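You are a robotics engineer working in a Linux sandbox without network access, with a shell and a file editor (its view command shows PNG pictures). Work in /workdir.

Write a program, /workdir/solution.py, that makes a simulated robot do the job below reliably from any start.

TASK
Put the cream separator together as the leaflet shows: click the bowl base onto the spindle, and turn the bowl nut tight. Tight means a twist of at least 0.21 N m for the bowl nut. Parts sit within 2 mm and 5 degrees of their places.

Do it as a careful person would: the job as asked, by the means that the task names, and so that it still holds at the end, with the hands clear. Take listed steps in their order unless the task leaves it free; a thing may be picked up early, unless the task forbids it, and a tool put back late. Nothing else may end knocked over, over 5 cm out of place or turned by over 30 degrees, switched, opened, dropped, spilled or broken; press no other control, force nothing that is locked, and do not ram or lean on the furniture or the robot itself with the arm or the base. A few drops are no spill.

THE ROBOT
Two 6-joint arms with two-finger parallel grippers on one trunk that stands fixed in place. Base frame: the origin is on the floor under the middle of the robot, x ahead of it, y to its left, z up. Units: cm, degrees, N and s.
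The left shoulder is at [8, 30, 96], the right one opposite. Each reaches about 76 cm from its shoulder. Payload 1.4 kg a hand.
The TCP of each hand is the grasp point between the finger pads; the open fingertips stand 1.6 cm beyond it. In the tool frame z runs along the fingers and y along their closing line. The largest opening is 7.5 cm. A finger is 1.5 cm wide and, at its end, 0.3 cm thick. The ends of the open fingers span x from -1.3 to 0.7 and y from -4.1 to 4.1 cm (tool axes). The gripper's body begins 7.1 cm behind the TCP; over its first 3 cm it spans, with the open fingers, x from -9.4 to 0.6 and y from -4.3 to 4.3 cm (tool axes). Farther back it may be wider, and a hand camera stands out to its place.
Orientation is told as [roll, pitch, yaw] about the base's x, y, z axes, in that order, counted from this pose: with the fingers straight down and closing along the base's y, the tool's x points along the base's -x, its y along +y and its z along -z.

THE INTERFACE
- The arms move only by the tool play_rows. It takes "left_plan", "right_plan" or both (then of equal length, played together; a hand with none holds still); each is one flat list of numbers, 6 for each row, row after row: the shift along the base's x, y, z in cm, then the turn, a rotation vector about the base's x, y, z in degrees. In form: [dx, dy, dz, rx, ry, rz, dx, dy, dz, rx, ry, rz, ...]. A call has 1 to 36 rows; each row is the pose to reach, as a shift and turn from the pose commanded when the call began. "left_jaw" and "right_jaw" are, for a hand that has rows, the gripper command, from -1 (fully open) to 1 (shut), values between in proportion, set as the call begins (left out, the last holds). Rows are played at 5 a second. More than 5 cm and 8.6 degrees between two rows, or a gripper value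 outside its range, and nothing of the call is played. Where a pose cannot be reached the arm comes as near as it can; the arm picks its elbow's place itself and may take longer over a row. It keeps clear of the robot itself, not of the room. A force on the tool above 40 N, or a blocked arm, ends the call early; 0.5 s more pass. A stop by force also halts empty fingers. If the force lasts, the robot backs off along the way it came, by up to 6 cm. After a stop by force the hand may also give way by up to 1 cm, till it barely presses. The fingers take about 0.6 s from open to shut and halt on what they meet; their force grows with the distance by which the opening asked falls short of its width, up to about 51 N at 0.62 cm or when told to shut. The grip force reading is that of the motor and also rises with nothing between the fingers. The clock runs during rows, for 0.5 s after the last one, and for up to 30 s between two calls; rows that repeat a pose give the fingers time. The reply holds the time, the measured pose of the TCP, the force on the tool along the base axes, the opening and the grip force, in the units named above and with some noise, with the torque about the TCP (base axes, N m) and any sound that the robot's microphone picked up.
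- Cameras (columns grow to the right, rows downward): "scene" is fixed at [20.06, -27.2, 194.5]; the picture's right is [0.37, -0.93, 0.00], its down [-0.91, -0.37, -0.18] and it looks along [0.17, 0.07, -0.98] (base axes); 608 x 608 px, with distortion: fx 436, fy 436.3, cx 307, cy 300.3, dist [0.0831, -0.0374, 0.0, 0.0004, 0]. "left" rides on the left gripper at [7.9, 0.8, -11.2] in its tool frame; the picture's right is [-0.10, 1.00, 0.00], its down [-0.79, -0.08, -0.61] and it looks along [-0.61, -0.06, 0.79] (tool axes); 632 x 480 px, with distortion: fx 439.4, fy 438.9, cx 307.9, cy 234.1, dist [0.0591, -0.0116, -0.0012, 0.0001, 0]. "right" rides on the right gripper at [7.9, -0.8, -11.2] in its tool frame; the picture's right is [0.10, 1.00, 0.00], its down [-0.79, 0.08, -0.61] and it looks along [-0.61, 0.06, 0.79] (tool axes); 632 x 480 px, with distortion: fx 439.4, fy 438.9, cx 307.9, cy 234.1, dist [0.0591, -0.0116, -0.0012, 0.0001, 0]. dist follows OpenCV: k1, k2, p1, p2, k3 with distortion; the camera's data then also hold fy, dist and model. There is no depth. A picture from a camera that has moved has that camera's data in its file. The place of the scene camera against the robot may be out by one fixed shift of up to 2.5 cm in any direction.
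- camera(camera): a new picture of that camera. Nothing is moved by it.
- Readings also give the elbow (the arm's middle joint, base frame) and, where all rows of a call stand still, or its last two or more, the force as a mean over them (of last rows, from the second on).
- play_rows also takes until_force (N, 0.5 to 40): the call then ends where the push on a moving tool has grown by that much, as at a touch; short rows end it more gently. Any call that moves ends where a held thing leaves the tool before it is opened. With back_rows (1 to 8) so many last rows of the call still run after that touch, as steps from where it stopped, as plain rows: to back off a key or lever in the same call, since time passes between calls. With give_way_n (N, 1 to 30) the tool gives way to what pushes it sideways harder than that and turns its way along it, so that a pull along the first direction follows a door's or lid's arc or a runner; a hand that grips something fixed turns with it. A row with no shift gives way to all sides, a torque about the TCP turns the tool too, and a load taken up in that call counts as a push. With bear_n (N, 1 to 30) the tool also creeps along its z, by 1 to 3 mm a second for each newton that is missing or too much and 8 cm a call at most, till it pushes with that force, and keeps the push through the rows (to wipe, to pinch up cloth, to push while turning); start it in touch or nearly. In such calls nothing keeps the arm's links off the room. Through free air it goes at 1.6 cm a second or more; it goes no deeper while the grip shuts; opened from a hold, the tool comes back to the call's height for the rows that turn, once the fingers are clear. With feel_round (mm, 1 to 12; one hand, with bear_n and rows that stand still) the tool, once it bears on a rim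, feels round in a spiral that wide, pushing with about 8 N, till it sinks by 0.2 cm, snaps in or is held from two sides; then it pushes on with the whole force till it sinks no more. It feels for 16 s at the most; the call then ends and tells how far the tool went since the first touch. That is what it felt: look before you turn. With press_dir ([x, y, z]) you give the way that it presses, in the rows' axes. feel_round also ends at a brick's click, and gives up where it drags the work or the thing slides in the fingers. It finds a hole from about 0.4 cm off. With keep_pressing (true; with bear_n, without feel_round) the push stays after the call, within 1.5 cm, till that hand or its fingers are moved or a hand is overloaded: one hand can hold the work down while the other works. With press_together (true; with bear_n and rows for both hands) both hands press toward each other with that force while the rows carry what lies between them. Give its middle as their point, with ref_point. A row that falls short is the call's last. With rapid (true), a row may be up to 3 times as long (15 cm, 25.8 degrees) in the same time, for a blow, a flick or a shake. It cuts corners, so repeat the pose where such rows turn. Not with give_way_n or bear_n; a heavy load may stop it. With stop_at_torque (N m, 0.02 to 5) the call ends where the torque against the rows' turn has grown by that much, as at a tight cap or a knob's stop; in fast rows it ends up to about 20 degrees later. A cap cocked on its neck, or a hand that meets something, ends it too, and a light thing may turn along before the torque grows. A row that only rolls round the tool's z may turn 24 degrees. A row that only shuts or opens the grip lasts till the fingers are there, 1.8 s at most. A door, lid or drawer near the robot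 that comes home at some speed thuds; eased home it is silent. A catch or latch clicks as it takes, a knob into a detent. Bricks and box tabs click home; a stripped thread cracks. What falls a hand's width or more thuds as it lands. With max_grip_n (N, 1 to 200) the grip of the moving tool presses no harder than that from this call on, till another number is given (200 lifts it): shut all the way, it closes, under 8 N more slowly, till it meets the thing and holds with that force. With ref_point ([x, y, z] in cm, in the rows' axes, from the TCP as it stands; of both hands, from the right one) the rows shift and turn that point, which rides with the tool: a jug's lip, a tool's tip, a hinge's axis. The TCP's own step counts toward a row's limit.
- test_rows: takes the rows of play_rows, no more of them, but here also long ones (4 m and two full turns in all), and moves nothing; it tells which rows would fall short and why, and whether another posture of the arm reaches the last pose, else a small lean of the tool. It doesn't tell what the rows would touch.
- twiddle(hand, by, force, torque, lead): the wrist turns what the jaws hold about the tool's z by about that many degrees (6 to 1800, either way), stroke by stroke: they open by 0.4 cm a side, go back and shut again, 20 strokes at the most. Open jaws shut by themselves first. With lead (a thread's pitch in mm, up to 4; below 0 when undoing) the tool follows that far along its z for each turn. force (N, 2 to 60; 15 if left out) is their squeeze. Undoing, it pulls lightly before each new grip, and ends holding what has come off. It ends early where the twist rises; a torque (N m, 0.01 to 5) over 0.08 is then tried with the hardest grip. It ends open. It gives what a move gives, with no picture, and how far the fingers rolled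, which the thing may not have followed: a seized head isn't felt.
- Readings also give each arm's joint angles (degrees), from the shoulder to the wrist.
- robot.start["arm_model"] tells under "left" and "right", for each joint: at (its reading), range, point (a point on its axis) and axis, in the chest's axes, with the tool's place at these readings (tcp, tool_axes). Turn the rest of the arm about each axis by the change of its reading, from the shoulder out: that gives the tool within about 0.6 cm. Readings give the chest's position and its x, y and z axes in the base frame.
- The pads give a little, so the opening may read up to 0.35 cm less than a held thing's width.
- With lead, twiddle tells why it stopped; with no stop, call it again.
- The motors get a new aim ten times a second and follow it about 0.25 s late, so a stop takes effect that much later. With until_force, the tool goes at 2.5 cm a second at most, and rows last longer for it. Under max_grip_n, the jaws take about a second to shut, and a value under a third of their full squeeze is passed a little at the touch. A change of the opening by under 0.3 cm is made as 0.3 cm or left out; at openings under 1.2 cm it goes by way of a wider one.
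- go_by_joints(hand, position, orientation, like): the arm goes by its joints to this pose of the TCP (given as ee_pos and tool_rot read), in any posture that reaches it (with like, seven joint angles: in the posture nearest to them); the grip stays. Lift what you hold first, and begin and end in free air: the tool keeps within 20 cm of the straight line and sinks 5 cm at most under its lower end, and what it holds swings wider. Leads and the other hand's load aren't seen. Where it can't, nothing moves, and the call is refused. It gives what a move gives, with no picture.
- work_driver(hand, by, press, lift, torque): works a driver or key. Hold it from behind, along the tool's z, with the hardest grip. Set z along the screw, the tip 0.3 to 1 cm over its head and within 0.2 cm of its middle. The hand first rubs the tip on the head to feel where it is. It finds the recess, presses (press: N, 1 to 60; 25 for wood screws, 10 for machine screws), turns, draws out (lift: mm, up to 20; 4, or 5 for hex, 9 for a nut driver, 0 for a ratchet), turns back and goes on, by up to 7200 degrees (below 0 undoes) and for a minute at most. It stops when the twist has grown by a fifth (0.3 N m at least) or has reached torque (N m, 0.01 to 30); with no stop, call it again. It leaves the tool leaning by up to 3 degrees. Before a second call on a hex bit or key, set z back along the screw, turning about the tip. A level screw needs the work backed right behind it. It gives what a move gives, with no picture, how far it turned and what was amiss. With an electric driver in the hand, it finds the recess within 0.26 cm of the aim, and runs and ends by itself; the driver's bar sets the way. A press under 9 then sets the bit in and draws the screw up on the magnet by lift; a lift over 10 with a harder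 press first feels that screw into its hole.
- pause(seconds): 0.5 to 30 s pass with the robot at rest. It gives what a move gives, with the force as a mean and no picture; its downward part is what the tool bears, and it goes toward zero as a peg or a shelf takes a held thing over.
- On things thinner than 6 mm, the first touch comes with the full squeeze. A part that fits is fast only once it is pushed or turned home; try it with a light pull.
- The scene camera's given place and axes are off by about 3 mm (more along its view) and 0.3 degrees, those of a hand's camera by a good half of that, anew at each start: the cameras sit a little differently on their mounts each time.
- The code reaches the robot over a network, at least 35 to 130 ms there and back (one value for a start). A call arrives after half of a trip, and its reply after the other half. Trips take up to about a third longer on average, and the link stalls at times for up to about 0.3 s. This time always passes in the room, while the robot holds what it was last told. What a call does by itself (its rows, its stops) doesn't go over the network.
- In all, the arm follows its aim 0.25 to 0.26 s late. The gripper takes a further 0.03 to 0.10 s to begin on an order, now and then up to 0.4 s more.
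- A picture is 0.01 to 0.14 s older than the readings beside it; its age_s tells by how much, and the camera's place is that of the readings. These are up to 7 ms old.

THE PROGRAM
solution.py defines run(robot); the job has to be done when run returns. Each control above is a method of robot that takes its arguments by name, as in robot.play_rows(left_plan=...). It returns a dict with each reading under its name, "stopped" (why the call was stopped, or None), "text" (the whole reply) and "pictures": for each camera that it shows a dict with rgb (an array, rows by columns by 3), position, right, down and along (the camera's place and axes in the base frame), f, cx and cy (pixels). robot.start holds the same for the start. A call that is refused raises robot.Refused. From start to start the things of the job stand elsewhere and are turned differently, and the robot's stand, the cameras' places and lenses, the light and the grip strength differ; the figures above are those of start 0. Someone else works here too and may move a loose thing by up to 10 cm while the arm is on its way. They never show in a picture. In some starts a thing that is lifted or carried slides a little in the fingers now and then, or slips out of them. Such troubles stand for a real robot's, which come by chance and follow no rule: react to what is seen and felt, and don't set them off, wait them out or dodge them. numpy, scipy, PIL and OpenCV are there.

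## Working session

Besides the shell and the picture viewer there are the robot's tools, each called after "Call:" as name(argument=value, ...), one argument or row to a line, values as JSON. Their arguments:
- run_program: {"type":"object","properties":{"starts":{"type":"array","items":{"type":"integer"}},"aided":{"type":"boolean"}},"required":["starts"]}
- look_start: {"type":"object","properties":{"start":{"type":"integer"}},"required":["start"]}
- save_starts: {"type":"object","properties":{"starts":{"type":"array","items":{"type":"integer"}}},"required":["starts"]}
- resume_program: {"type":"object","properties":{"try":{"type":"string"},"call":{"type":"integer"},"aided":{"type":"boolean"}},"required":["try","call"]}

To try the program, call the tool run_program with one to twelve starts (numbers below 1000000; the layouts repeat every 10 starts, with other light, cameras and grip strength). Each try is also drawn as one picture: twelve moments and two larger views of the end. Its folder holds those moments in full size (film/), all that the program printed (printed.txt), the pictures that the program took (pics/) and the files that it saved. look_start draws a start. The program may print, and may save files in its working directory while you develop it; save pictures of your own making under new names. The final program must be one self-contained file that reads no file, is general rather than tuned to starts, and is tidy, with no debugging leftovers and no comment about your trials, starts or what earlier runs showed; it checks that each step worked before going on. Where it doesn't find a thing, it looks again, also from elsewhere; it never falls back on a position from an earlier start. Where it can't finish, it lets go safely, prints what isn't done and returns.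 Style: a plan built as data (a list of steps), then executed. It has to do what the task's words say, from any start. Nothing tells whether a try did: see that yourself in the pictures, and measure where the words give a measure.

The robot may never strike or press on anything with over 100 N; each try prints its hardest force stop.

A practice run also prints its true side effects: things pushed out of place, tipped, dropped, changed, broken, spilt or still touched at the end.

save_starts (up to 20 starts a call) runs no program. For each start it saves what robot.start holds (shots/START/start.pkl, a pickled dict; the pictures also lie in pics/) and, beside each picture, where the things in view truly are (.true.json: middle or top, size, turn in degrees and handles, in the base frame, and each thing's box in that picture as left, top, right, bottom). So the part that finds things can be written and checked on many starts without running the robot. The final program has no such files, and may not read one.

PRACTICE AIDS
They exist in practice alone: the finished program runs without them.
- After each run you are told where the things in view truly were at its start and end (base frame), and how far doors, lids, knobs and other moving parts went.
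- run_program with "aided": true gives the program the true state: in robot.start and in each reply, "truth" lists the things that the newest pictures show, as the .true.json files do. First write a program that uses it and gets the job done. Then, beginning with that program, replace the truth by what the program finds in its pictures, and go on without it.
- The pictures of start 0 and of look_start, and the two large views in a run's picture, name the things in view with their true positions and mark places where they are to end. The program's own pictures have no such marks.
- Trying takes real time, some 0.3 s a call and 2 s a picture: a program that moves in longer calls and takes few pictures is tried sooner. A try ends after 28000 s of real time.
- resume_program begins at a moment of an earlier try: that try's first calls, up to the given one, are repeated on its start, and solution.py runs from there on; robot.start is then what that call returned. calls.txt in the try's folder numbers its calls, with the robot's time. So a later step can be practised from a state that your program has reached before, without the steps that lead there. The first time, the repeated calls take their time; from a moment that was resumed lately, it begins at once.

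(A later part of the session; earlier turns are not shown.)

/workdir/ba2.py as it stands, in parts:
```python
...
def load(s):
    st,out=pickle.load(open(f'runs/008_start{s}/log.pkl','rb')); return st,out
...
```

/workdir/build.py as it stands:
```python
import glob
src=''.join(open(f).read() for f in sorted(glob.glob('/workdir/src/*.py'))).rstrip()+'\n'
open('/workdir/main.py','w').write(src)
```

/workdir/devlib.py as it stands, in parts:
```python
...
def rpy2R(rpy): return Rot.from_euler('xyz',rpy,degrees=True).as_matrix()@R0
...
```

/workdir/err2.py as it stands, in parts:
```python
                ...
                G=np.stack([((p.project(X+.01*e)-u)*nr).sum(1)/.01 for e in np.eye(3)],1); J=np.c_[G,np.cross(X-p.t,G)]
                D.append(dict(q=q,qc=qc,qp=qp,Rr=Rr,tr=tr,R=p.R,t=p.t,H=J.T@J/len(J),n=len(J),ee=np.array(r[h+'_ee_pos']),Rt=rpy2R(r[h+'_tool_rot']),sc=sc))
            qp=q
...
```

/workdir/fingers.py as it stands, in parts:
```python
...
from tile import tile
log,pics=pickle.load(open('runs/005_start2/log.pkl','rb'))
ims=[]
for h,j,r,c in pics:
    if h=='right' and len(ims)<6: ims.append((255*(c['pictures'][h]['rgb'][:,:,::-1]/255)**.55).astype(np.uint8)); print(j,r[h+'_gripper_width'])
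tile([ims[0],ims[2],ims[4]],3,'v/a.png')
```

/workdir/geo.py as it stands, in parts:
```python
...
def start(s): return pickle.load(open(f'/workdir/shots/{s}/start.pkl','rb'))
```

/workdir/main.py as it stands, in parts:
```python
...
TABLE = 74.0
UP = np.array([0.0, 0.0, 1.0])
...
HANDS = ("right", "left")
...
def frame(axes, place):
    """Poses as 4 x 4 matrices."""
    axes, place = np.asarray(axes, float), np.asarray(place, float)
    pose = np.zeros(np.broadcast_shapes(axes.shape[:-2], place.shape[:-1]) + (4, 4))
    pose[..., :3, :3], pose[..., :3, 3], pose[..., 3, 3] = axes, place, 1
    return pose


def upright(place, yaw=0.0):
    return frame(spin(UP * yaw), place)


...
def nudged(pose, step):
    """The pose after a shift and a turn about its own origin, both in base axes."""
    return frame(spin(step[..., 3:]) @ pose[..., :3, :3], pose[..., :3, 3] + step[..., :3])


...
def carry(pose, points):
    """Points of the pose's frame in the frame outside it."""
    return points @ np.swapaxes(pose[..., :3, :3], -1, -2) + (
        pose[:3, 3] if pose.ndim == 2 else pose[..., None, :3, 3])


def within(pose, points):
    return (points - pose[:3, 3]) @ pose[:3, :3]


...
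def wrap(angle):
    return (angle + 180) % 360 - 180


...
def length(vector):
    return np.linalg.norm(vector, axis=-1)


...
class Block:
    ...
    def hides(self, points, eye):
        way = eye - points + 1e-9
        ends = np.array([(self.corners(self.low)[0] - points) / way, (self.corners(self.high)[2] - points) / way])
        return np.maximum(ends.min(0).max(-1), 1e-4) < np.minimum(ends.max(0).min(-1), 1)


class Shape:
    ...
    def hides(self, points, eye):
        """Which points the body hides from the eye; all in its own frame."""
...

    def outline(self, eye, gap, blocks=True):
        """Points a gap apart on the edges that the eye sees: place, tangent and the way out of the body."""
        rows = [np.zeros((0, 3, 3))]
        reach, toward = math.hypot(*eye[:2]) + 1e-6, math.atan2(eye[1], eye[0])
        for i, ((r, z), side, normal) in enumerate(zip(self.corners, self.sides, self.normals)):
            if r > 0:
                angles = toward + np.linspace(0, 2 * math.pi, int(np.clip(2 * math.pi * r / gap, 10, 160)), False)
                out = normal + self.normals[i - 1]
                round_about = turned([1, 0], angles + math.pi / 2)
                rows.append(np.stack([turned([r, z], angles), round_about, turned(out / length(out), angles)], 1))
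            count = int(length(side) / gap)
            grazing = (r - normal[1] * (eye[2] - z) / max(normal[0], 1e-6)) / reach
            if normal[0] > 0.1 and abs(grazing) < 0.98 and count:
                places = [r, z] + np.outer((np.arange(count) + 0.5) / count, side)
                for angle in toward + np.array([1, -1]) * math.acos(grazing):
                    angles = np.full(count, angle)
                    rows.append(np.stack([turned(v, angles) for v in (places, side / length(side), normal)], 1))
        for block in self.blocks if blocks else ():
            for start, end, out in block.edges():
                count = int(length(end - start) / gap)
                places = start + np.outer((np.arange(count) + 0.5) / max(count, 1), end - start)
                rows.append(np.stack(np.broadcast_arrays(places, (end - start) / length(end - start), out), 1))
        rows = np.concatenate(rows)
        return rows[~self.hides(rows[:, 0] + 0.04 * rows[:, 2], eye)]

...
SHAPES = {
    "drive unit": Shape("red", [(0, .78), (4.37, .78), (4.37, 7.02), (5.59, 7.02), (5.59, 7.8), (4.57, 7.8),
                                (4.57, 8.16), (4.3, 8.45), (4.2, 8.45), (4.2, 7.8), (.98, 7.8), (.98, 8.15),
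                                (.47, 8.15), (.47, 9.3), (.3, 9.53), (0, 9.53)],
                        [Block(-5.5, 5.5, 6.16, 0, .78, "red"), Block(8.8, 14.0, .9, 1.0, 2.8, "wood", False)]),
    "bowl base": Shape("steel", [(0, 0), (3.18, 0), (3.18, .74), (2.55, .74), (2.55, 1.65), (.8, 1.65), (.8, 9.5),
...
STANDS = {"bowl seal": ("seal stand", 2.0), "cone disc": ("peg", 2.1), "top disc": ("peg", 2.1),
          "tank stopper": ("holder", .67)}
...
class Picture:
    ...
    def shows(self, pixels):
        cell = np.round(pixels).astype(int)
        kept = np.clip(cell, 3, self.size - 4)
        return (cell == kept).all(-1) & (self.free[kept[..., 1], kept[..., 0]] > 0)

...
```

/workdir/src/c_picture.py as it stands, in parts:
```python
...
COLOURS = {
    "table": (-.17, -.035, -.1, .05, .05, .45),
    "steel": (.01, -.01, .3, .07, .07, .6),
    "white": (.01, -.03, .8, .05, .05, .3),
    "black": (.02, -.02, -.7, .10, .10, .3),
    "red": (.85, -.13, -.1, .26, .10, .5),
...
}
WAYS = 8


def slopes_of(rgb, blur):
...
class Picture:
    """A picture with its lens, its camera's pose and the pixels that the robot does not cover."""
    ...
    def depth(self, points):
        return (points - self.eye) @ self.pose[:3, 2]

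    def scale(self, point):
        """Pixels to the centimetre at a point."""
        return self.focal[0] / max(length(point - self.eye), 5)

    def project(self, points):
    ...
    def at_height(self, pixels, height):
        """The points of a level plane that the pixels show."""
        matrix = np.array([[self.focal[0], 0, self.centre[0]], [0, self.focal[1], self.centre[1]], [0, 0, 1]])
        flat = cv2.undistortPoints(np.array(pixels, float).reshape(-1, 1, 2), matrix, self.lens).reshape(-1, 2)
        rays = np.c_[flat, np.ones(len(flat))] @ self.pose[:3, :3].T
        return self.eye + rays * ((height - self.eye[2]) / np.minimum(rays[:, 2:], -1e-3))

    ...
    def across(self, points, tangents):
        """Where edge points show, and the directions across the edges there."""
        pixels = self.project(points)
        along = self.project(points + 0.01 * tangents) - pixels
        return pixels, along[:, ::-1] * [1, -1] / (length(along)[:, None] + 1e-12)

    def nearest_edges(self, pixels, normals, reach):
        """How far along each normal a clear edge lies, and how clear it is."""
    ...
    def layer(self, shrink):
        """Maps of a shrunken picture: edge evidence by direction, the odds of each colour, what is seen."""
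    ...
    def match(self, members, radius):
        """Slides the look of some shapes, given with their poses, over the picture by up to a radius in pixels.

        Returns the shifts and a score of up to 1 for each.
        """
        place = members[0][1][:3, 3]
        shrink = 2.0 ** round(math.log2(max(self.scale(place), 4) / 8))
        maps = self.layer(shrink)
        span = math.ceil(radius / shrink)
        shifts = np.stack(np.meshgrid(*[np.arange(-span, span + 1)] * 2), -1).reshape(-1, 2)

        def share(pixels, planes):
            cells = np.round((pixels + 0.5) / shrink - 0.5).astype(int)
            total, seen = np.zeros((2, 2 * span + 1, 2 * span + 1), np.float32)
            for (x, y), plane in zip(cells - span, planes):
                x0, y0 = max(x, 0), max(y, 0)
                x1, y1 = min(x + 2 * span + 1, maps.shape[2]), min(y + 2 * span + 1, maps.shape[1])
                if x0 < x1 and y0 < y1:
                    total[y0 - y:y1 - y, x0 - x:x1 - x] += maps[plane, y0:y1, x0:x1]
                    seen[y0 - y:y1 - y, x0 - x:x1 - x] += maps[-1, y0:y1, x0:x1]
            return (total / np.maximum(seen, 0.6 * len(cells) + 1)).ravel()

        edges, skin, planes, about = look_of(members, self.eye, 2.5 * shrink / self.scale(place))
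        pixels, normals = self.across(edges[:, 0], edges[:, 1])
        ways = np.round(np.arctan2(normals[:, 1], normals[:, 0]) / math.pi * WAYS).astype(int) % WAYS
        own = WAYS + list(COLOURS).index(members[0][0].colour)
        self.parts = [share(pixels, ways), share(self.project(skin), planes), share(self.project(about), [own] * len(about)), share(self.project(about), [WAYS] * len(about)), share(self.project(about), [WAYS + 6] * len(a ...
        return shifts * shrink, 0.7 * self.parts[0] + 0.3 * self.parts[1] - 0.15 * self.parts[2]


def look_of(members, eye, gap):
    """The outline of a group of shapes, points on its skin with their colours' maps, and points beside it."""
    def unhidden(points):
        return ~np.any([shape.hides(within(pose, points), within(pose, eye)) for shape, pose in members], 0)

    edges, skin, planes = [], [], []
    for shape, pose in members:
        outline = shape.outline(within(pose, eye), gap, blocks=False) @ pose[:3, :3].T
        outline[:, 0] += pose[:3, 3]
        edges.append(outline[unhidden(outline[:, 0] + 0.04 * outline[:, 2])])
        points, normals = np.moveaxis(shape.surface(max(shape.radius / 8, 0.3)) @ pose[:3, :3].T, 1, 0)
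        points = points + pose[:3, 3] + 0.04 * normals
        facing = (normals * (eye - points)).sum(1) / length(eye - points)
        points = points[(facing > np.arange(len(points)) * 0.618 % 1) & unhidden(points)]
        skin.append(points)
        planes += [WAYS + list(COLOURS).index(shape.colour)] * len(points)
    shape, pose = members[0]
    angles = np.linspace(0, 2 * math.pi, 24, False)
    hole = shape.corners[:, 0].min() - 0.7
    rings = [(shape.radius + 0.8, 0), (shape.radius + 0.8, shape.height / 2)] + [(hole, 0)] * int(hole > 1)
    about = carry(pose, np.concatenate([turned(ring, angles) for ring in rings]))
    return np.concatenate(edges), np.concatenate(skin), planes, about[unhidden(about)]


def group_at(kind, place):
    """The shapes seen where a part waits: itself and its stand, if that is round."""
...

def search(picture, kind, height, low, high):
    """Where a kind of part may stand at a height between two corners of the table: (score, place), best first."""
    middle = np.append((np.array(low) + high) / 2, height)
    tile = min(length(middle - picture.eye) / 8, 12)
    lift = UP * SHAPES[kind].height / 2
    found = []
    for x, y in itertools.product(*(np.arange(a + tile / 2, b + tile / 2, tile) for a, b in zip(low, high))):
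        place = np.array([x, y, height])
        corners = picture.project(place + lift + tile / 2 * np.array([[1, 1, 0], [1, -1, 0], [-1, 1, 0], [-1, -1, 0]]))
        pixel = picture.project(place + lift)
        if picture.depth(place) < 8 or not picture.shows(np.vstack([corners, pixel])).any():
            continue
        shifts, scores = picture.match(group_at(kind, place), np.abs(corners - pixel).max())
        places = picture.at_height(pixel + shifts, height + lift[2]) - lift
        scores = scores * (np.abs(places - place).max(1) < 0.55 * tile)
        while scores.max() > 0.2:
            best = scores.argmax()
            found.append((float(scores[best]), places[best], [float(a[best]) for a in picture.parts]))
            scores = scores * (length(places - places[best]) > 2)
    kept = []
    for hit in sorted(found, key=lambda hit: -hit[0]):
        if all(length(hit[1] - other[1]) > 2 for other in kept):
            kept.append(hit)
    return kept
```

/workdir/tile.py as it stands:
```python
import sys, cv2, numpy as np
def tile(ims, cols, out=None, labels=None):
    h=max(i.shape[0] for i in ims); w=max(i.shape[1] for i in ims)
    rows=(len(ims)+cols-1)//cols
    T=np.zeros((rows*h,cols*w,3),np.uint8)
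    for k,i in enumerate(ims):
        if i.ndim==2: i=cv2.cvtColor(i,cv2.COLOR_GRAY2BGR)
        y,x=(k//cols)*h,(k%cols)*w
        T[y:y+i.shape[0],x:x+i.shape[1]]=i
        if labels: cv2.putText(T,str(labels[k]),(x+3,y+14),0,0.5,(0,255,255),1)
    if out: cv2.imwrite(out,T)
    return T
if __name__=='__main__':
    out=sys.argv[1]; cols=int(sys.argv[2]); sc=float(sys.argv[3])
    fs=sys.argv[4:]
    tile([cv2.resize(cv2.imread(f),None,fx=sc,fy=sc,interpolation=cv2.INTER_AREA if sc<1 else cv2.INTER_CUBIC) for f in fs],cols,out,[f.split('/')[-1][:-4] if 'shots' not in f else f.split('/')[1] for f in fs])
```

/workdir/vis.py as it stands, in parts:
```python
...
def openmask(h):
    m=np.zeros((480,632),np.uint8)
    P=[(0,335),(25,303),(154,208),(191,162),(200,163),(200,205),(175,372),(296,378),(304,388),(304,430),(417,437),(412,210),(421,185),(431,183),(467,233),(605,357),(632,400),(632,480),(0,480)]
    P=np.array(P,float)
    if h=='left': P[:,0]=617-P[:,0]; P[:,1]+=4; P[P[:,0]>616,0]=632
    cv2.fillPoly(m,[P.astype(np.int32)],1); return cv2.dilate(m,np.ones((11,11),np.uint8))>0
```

```bash
cd /workdir && python3 - <<'EOF'
s=open('src/c_picture.py').read()
a=s.index("        own = WAYS + list(COLOURS).index(members[0][0].colour)"); b=s.index("def look_of")
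s=s[:a]+'''        own = plane_of(members[0][0].colour)
        colour = share(self.project(skin), planes) - 0.5 * share(self.project(about), [own] * len(about))
        return shifts * shrink, np.sqrt(np.maximum(share(pixels, ways), 0) * np.maximum(colour, 0))

    def glance(self, points, planes, shrink):
        """The values of a layer's maps where the points show."""
        maps = self.layer(shrink)
        cells = np.round((self.project(points) + 0.5) / shrink - 0.5).astype(int)
        kept = np.clip(cells, 0, np.array(maps.shape[:0:-1]) - 1)
        return maps[planes, kept[..., 1], kept[..., 0]] * (cells == kept).all(-1)

    def shrink_at(self, place):
        return 2.0 ** round(math.log2(max(self.scale(place), 4) / 8))

    def ways(self, outline):
        """The maps that hold the edges of an outline."""
        normals = self.across(outline[:, 0], outline[:, 1])[1]
        return np.round(np.arctan2(normals[:, 1], normals[:, 0]) / math.pi * WAYS).astype(int) % WAYS


def plane_of(colour):
    return WAYS + list(COLOURS).index(colour)


def placed(outline, pose):
    outline = outline @ pose[:3, :3].T
    outline[:, 0] += pose[:3, 3]
    return outline


'''+s[b:]
s=s.replace('''        pixels, normals = self.across(edges[:, 0], edges[:, 1])
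        ways = np.round(np.arctan2(normals[:, 1], normals[:, 0]) / math.pi * WAYS).astype(int) % WAYS
''','')
s=s.replace("np.sqrt(np.maximum(share(pixels, ways), 0) * np.maximum(colour, 0))","np.sqrt(np.maximum(edge, 0) * np.maximum(colour, 0))")
s=s.replace("        own = plane_of(members","        edge = share(self.project(edges[:, 0]), self.ways(edges))\n        own = plane_of(members")
s=s.replace("        shrink = 2.0 ** round(math.log2(max(self.scale(place), 4) / 8))\n        maps","        shrink = self.shrink_at(place)\n        maps")
s=s.replace('''        outline = shape.outline(within(pose, eye), gap, blocks=False) @ pose[:3, :3].T
        outline[:, 0] += pose[:3, 3]
''','''        outline = placed(shape.outline(within(pose, eye), gap, blocks=False), pose)
''')
s=s.replace("[WAYS + list(COLOURS).index(shape.colour)] * len(points)","[plane_of(shape.colour)] * len(points)")
a=s.index("def search(")
s=s[:a]+'''def search(picture, kind, height, low, high):
    """Where a kind of part may stand at a height between two corners of the table: (score, place), best first."""
    shape = SHAPES[kind]
    tile = min(length(np.append((np.array(low) + high) / 2, height) - picture.eye) / 8, 12)
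    lift = UP * shape.height / 2
    corners = tile / 2 * np.array([[1, 1, 0], [1, -1, 0], [-1, 1, 0], [-1, -1, 0]])
    probes = np.array([[x, y, 0] for x, y in itertools.product(np.arange(-1, 1.01, 0.04), repeat=2)])
    found = []
    for x, y in itertools.product(*(np.arange(a + tile / 2, b + tile / 2, tile) for a, b in zip(low, high))):
        place = np.array([x, y, height])
        about = place + lift + probes * (tile / 2 + shape.radius)
        tint = picture.glance(about, plane_of(shape.colour), picture.shrink_at(place))
        if picture.depth(place) < 8 or tint.mean() * (tile + 2 * shape.radius) ** 2 < 0.35 * shape.radius ** 2:
            continue
        pixel = picture.project(place + lift)
        radius = min(np.abs(picture.project(place + lift + corners) - pixel).max(), 100)
        shifts, scores = picture.match(group_at(kind, place), radius)
        places = picture.at_height(pixel + shifts, height + lift[2]) - lift
        scores = scores * (np.abs(places - place).max(1) < 0.55 * tile)
        while scores.max() > 0.25:
            best = scores.argmax()
            found.append((float(scores[best]), places[best]))
            scores = scores * (length(places - places[best]) > 2.5)
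    kept = []
    for score, place in sorted(found, key=lambda hit: -hit[0]):
        if all(length(place - other) > 2.5 for _, other in kept):
            kept.append((score, place))
    return kept


def share_out(wanted, hits, taken):
    """Gives each wanted kind its best place that no other part takes up, the clearest cases first."""
    wanted, taken, given = list(wanted), list(taken), []

    def open_hits(kind):
        return [hit for hit in hits[kind] if hit[0] > SURE and all(
            length(hit[1][:2] - place[:2]) > 0.8 * (SHAPES[kind].radius + SHAPES[other].radius)
            for other, place in taken)]

    def lead(kind):
        scores = [hit[0] for hit in open_hits(kind)] + [SURE] * 9
        return scores[0] - scores[wanted.count(kind)]

    while wanted:
        kind = max(wanted, key=lead)
        wanted.remove(kind)
        for _, place in open_hits(kind)[:1]:
            taken.append((kind, place))
            given.append((kind, place))
    return given


def facing(picture, shape, place):
    """The yaw at which a shape's blocks best fit the picture."""
    def fit(yaw):
        pose, total = upright(place, yaw), 0
        eye = within(pose, picture.eye)
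        for block in shape.blocks:
            top = np.array([[x, y, block.high + 0.05] for x in np.linspace(block.near, block.far, 9)[1:-1]
                            for y in np.linspace(-block.half, block.half, 7)[1:-1]])
            top = carry(pose, top[~shape.hides(top, eye)])
            total += picture.glance(top, plane_of(block.colour), shrink).sum() / (len(top) + 3)
        edges = placed(shape.outline(eye, 0.4, section=False), pose)
        return total + picture.glance(edges[:, 0], picture.ways(edges), shrink).sum() / (len(edges) + 3)

    shrink = picture.shrink_at(place)
    return max(np.arange(-180.0, 180, 2), key=fit)


'''
s=s.replace("WAYS = 8\n","WAYS = 8\nSURE = 0.33\n")
open('src/c_picture.py','w').write(s)
s=open('src/b_shapes.py').read()
s=s.replace("def outline(self, eye, gap, blocks=True):","def outline(self, eye, gap, section=True, blocks=True):")
s=s.replace("enumerate(zip(self.corners, self.sides, self.normals)):\n            if r > 0:","enumerate(zip(self.corners, self.sides, self.normals) if section else ()):\n            if r > 0:")
open('src/b_shapes.py','w').write(s)
EOF
python3 build.py; cat > t_find.py <<'EOF'
import pickle,time,sys
from main import *
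KINDS=[k for k in SHAPES if k not in('holder','peg','seal stand')]; GT=pickle.load(open('gt.pkl','rb'))
for s in(25,29): GT[s][0]=('drive unit',np.array([57.5,-12,74]))
for s in map(int,sys.argv[1:]):
    st,out=pickle.load(open(f'runs/010_start{s}/log.pkl','rb')); c=out[0][2]; p=Picture(c['pictures']['scene']); t=time.time(); txt=''
    H={k:search(p,k,TABLE+STANDS.get(k,(0,0))[1],(20,-85),(86,47)) for k in KINDS}
    G=share_out(KINDS+['cone disc']*6,H,[]); Y={x['name']:x['yaw'] for x in c['truth']}
    for k,pl in G:
        e=min(length(pl-g) for n,g in GT[s] if n==k); sc=[a for a,b in H[k] if b is pl][0]
        if e>1.5 or sc<.5: txt+=f' {k} {sc:.2f}'+(f' OFF {e:.1f}' if e>1.5 else '')
    D=dict(G); txt+=' | yaw %d '%facing(p,SHAPES['drive unit'],D['drive unit'])+' '.join('%d'%wrap(facing(p,SHAPES[k],D[k])-Y[k]) for k in('skim spout','cream spout'))+' %d'%((facing(p,SHAPES['seal stand'],D['bowl seal']-2*UP)-Y['bowl seal'])%180)
    print(s,round(time.time()-t),len(G),txt)
EOF
export OMP_NUM_THREADS=1 OPENBLAS_NUM_THREADS=1; python3 t_find.py 20 21 32 23 24 > /tmp/a.txt & python3 t_find.py 25 26 27 28 29 > /tmp/b.txt; wait; cat /tmp/a.txt /tmp/b.txt
```

```text
20 25 21  bowl hood 0.43 | yaw 0 1 -1 91
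21 19 21  drive unit 0.39 | yaw 2 0 -2 91
32 26 21  drive unit 0.49 | yaw 0 1 1 90
23 19 21  milk tank 0.49 bowl hood 0.40 | yaw 0 0 2 93
24 19 21  bowl hood 0.47 drive unit 0.43 | yaw -2 2 -1 89
25 21 21  bowl hood 0.46 drive unit 0.42 | yaw 0 1 -3 91
26 19 21  bowl hood 0.47 drive unit 0.45 | yaw -2 0 1 91
27 23 21  drive unit 0.47 | yaw 2 0 1 90
28 22 21  cone disc 0.50 cream spout 0.49 cone disc 0.49 cone disc 0.47 drive unit 0.44 milk tank 0.41 | yaw 2 0 -1 91
29 17 21  drive unit 0.37 | yaw 0 1 -5 91
```

```bash
cd /workdir && sed -i 's/^SURE = 0.33/SURE = 0.3/' src/c_picture.py && python3 build.py && cat > t_fing.py <<'EOF'
import pickle,geo,kin
from main import *
from tile import tile
np.set_printoptions(precision=3,suppress=True,linewidth=200)
D=[]
def add(key,h,r,p,w=None):
    pic=Picture(p); T=frame(kin.rpy2R(r[h+'_tool_rot']),r[h+'_ee_pos']); pic.pose=np.linalg.inv(T)@pic.pose; D.append((key,pic,r[h+'_gripper_width']))
for s in range(20):
    st=geo.start(s)
    for h in HANDS: add((s,h),h,st,st['pictures'][h])
for h,j,r,c in pickle.load(open('runs/005_start2/log.pkl','rb'))[1]:
    if j<.9: add((2,h),h,r,c['pictures'][h])
print(D[0][1].pose[:3],D[1][1].pose[:3],D[2][1].pose[:3])
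# vertices (x,y,z): outer chain then inner chain
V=np.array([(.7,2.4,-5.0),(.7,.75,-.9),(.7,.3,1.6),(.7,0,1.6),(-.5,0,1.6),(-2,0,0),(-4.8,0,-2.8)],float)
sig=np.array([(.05,.5,.01),(.03,.3,.3),(.02,.1,.03),(.02,.001,.03),(.3,.001,.03),(.3,.001,.3),(.5,.001,.01)]); V0=V.copy()
SEG=[(0,1),(1,2),(2,3),(4,5),(5,6)]
keys=sorted({d[0] for d in D}); C={k:np.zeros(6) for k in keys}; nv=V.size
for reach in (10,10,8,6,5,4,3,3,2,2):
    n=nv+6*len(keys); H=np.zeros((n,n)); g=np.zeros(n); sh=[]
    for key,pic,w in D:
        base=pic.pose; pic.pose=nudged(base,C[key]); o=nv+6*keys.index(key)
        for sg in(1,-1):
            for a,b in SEG:
                m=max(3,int(length(V[a]-V[b])/.12)); f=(np.arange(m)+.5)/m; P=(V[a]+np.outer(f,V[b]-V[a])+[0,w/2,0])*[1,sg,1]; T=np.tile((V[b]-V[a])*[1,sg,1],(m,1))
                u,nr=pic.across(P,T); d,s_=pic.nearest_edges(u,nr,reach); wt=np.clip((s_-.8)/3,0,1)/(1+(d/(.3*reach))**2)**2
                G=np.stack([((pic.project(P+.01*e)-u)*nr).sum(1)*100 for e in np.eye(3)],1); J=np.zeros((m,n))
                J[:,3*a:3*a+3]=G*[1,sg,1]*(1-f)[:,None]; J[:,3*b:3*b+3]=G*[1,sg,1]*f[:,None]; J[:,o:o+3]=-G; J[:,o+3:o+6]=-np.radians(np.cross(P-pic.eye,G))
                H+=J.T@(J*wt[:,None]); g+=J.T@(wt*d); sh.append(((abs(d)<.8)&(s_>1.2)).mean())
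        pic.pose=base
    pr=np.r_[1/sig.ravel()**2*10,np.tile([1/.12**2]*3+[1/.12**2]*3,len(keys))]; x=np.linalg.solve(H+np.diag(pr),g-pr*np.r_[(V-V0).ravel(),np.ravel([C[k] for k in keys])])
    V+=x[:nv].reshape(-1,3)
    for i,k in enumerate(keys): C[k]+=x[nv+6*i:nv+6*i+6]
print(V,np.array(sh).reshape(-1,5).mean(0)); A=np.array([C[k] for k in keys]); print(A.mean(0),A.std(0)); print(C[2,'left'],C[2,'right'],C[12,'left'],C[12,'right'])
ims=[]
for key,pic,w in (D[4],D[5],D[-7]):
    pic.pose=nudged(pic.pose,C[key]); im=(255*(pic.rgb[:,:,::-1]/255)**.55).astype(np.uint8)
    for sg in(1,-1):
        for u in pic.project((np.vstack([V,[(-9,0,-4.6),(-9,0,-6.3),(.7,2.7,-5.4),(.7,0,-5.4),(.7,2.7,-6.3)]])+[0,w/2,0])*[1,sg,1]): cv2.circle(im,tuple(np.round(u).astype(int)),2,(0,0,255),-1)
    for x,z in((.7,-5.4),(.7,-6.3),(-9.4,-7.1),(-9.4,-6.3)): cv2.line(im,*[tuple(np.round(pic.project(np.array([x,y,z]))).astype(int)) for y in(-2,2)],(0,255,0))
    ims.append(im)
tile(ims,3,'v/a.png')
EOF
python3 t_fing.py
```

```text
[[  0.099  -0.786  -0.611   7.957]
 [  0.995   0.078   0.061  -0.731]
 [ -0.001  -0.614   0.79  -11.263]] [[ -0.097  -0.787  -0.61    7.939]
 [  0.995  -0.077  -0.06    0.637]
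 [ -0.     -0.613   0.79  -11.19 ]] [[  0.098  -0.787  -0.609   7.837]
 [  0.995   0.077   0.06   -0.835]
 [ -0.     -0.612   0.791 -11.265]]
[[ 0.708  2.366 -5.   ]
 [ 0.703  0.741 -1.095]
 [ 0.697  0.263  1.6  ]
 [ 0.691  0.     1.588]
 [-0.44  -0.     1.599]
 [-1.731  0.     0.122]
 [-3.662  0.    -2.8  ]] [0.834 0.882 0.821 0.931 0.685]
[ 0.051 -0.005  0.066 -0.015  0.024 -0.008] [0.134 0.106 0.185 0.09  0.056 0.086]
[ 0.029 -0.041  0.386 -0.13   0.12  -0.072] [ 0.273 -0.176 -0.088 -0.102  0.027 -0.413] [ 0.022  0.162  0.039 -0.096  0.016  0.012] [-0.203 -0.028  0.367 -0.076  0.024  0.041]
```

View /workdir/v/a.png

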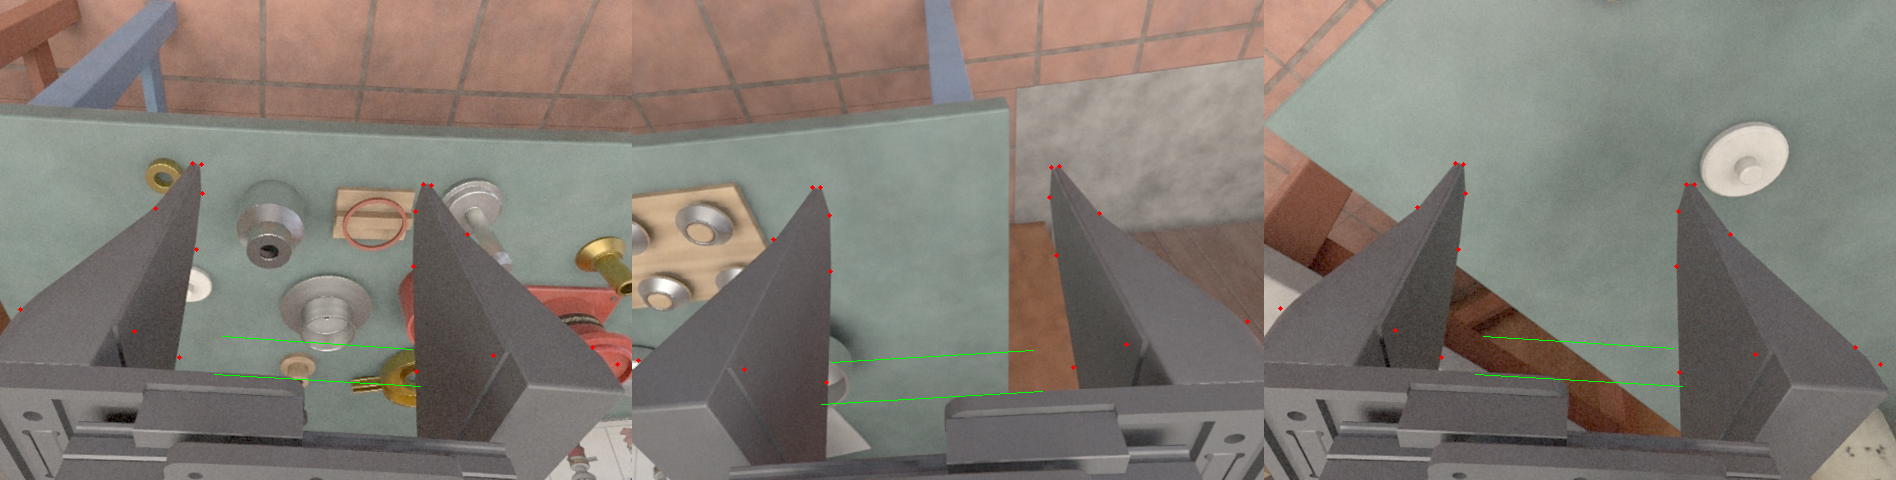

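```bash
cd /workdir && cat > t_block.py <<'EOF'
import pickle,vis
from main import *
from tile import tile
np.set_printoptions(precision=2,suppress=True,linewidth=200)
st,out=pickle.load(open('runs/008_start2/log.pkl','rb')); P=pickle.load(open('poses2.pkl','rb')); pics=[]
for (h,q,r,cam),(sc,R,t) in zip(out,P):
    if sc>.5: p=Picture(cam['pictures'][h]); p.pose=frame(R,t); p.free=(~vis.openmask(h)).astype(np.uint8); pics.append(p)
ims=[]
for kind,pl,yaw in (('skim spout',(66.63,3.85,74),73),('cream spout',(69.95,-27.39,74),-73),('drive unit',(58.43,-13.03,74),0),('seal stand',(43.5,-38.0,74),0)):
    S=SHAPES[kind]; pl=np.array(pl,float); use=[p for p in pics if p.shows(p.project(carry(upright(pl,yaw),np.array([[S.blocks[0].far*.8,0,1.]])))).all() and 5<p.depth(pl)<38]; use=sorted(use,key=lambda p:length(p.eye-pl))[:14]
    def score(yaw,pl):
        tot=[]
        for p in use:
            T=upright(pl,yaw); o=placed(S.outline(within(T,p.eye),.3,section=False),T); u,n=p.across(o[:,0],o[:,1]); k=p.shows(u); u=u[k].astype(np.float32)[None]; n=n[k]
            if k.any(): g=cv2.remap(p.slopes[0],u,None,1)[0]*n[:,:1]+cv2.remap(p.slopes[1],u,None,1)[0]*n[:,1:]; tot+=list(np.tanh(np.sqrt((g**2).mean(1))/6))
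        return np.mean(tot)
    for rng,stp in((.5,.1),(.3,.05),(.09,.03)):
        yaw=max(yaw+np.arange(-rng,rng+.01,stp)*4,key=lambda y:score(y,pl))
        for b in S.blocks:
            for a in(('near','far','half','high','low') if b.sharp else ()):
                if a=='near' and 'spout' in kind or a=='low' and b.low==0: continue
                v0=getattr(b,a); best=[]
                for d in np.arange(-rng,rng+.01,stp): setattr(b,a,v0+d); best.append((score(yaw,pl),v0+d))
                setattr(b,a,round(float(max(best)[1]),2))
    print(kind,len(use),round(yaw,1),S.blocks,round(score(yaw,pl),2))
    for p in use[:2]:
        T=upright(pl,yaw); o=placed(S.outline(within(T,p.eye),.2,section=False),T); u=p.project(o[:,0]); c=np.median(u,0); k=160/np.abs(u-c).max()*.9; M=np.array([[-k,0,160+k*c[0]],[0,-k,160+k*c[1]]]); im=cv2.warpAffine(p.rgb[:,:,::-1],M,(320,320),flags=cv2.INTER_CUBIC); im=(255*(im/255)**.7).astype(np.uint8)
        for v in u: cv2.circle(im,tuple(np.round(M@np.r_[v,1]).astype(int)),0,(0,255,0),-1)
        ims.append(im)
tile(ims,4,'v/a.png')
EOF
python3 t_block.py
```

```text
skim spout 11 72.2 [Block(near=5.3, far=10.43, half=1.1, low=0.47, high=1.65, colour='steel', sharp=True)] 0.62
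cream spout 9 -72.9 [Block(near=5.3, far=9.1, half=0.52, low=0.43, high=1.8, colour='brass', sharp=True)] 0.62
drive unit 14 -0.2 [Block(near=-5.32, far=5.41, half=6.14, low=0, high=0.73, colour='red', sharp=True), Block(near=8.8, far=14.0, half=0.9, low=1.0, high=2.8, colour='wood', sharp=False)] 0.55
seal stand 14 -0.0 [Block(near=-3.0, far=2.93, half=3.75, low=0, high=0.77, colour='wood', sharp=True), Block(near=-0.7, far=0.65, half=3.8, low=0.0, high=1.98, colour='wood', sharp=True)] 0.68
```

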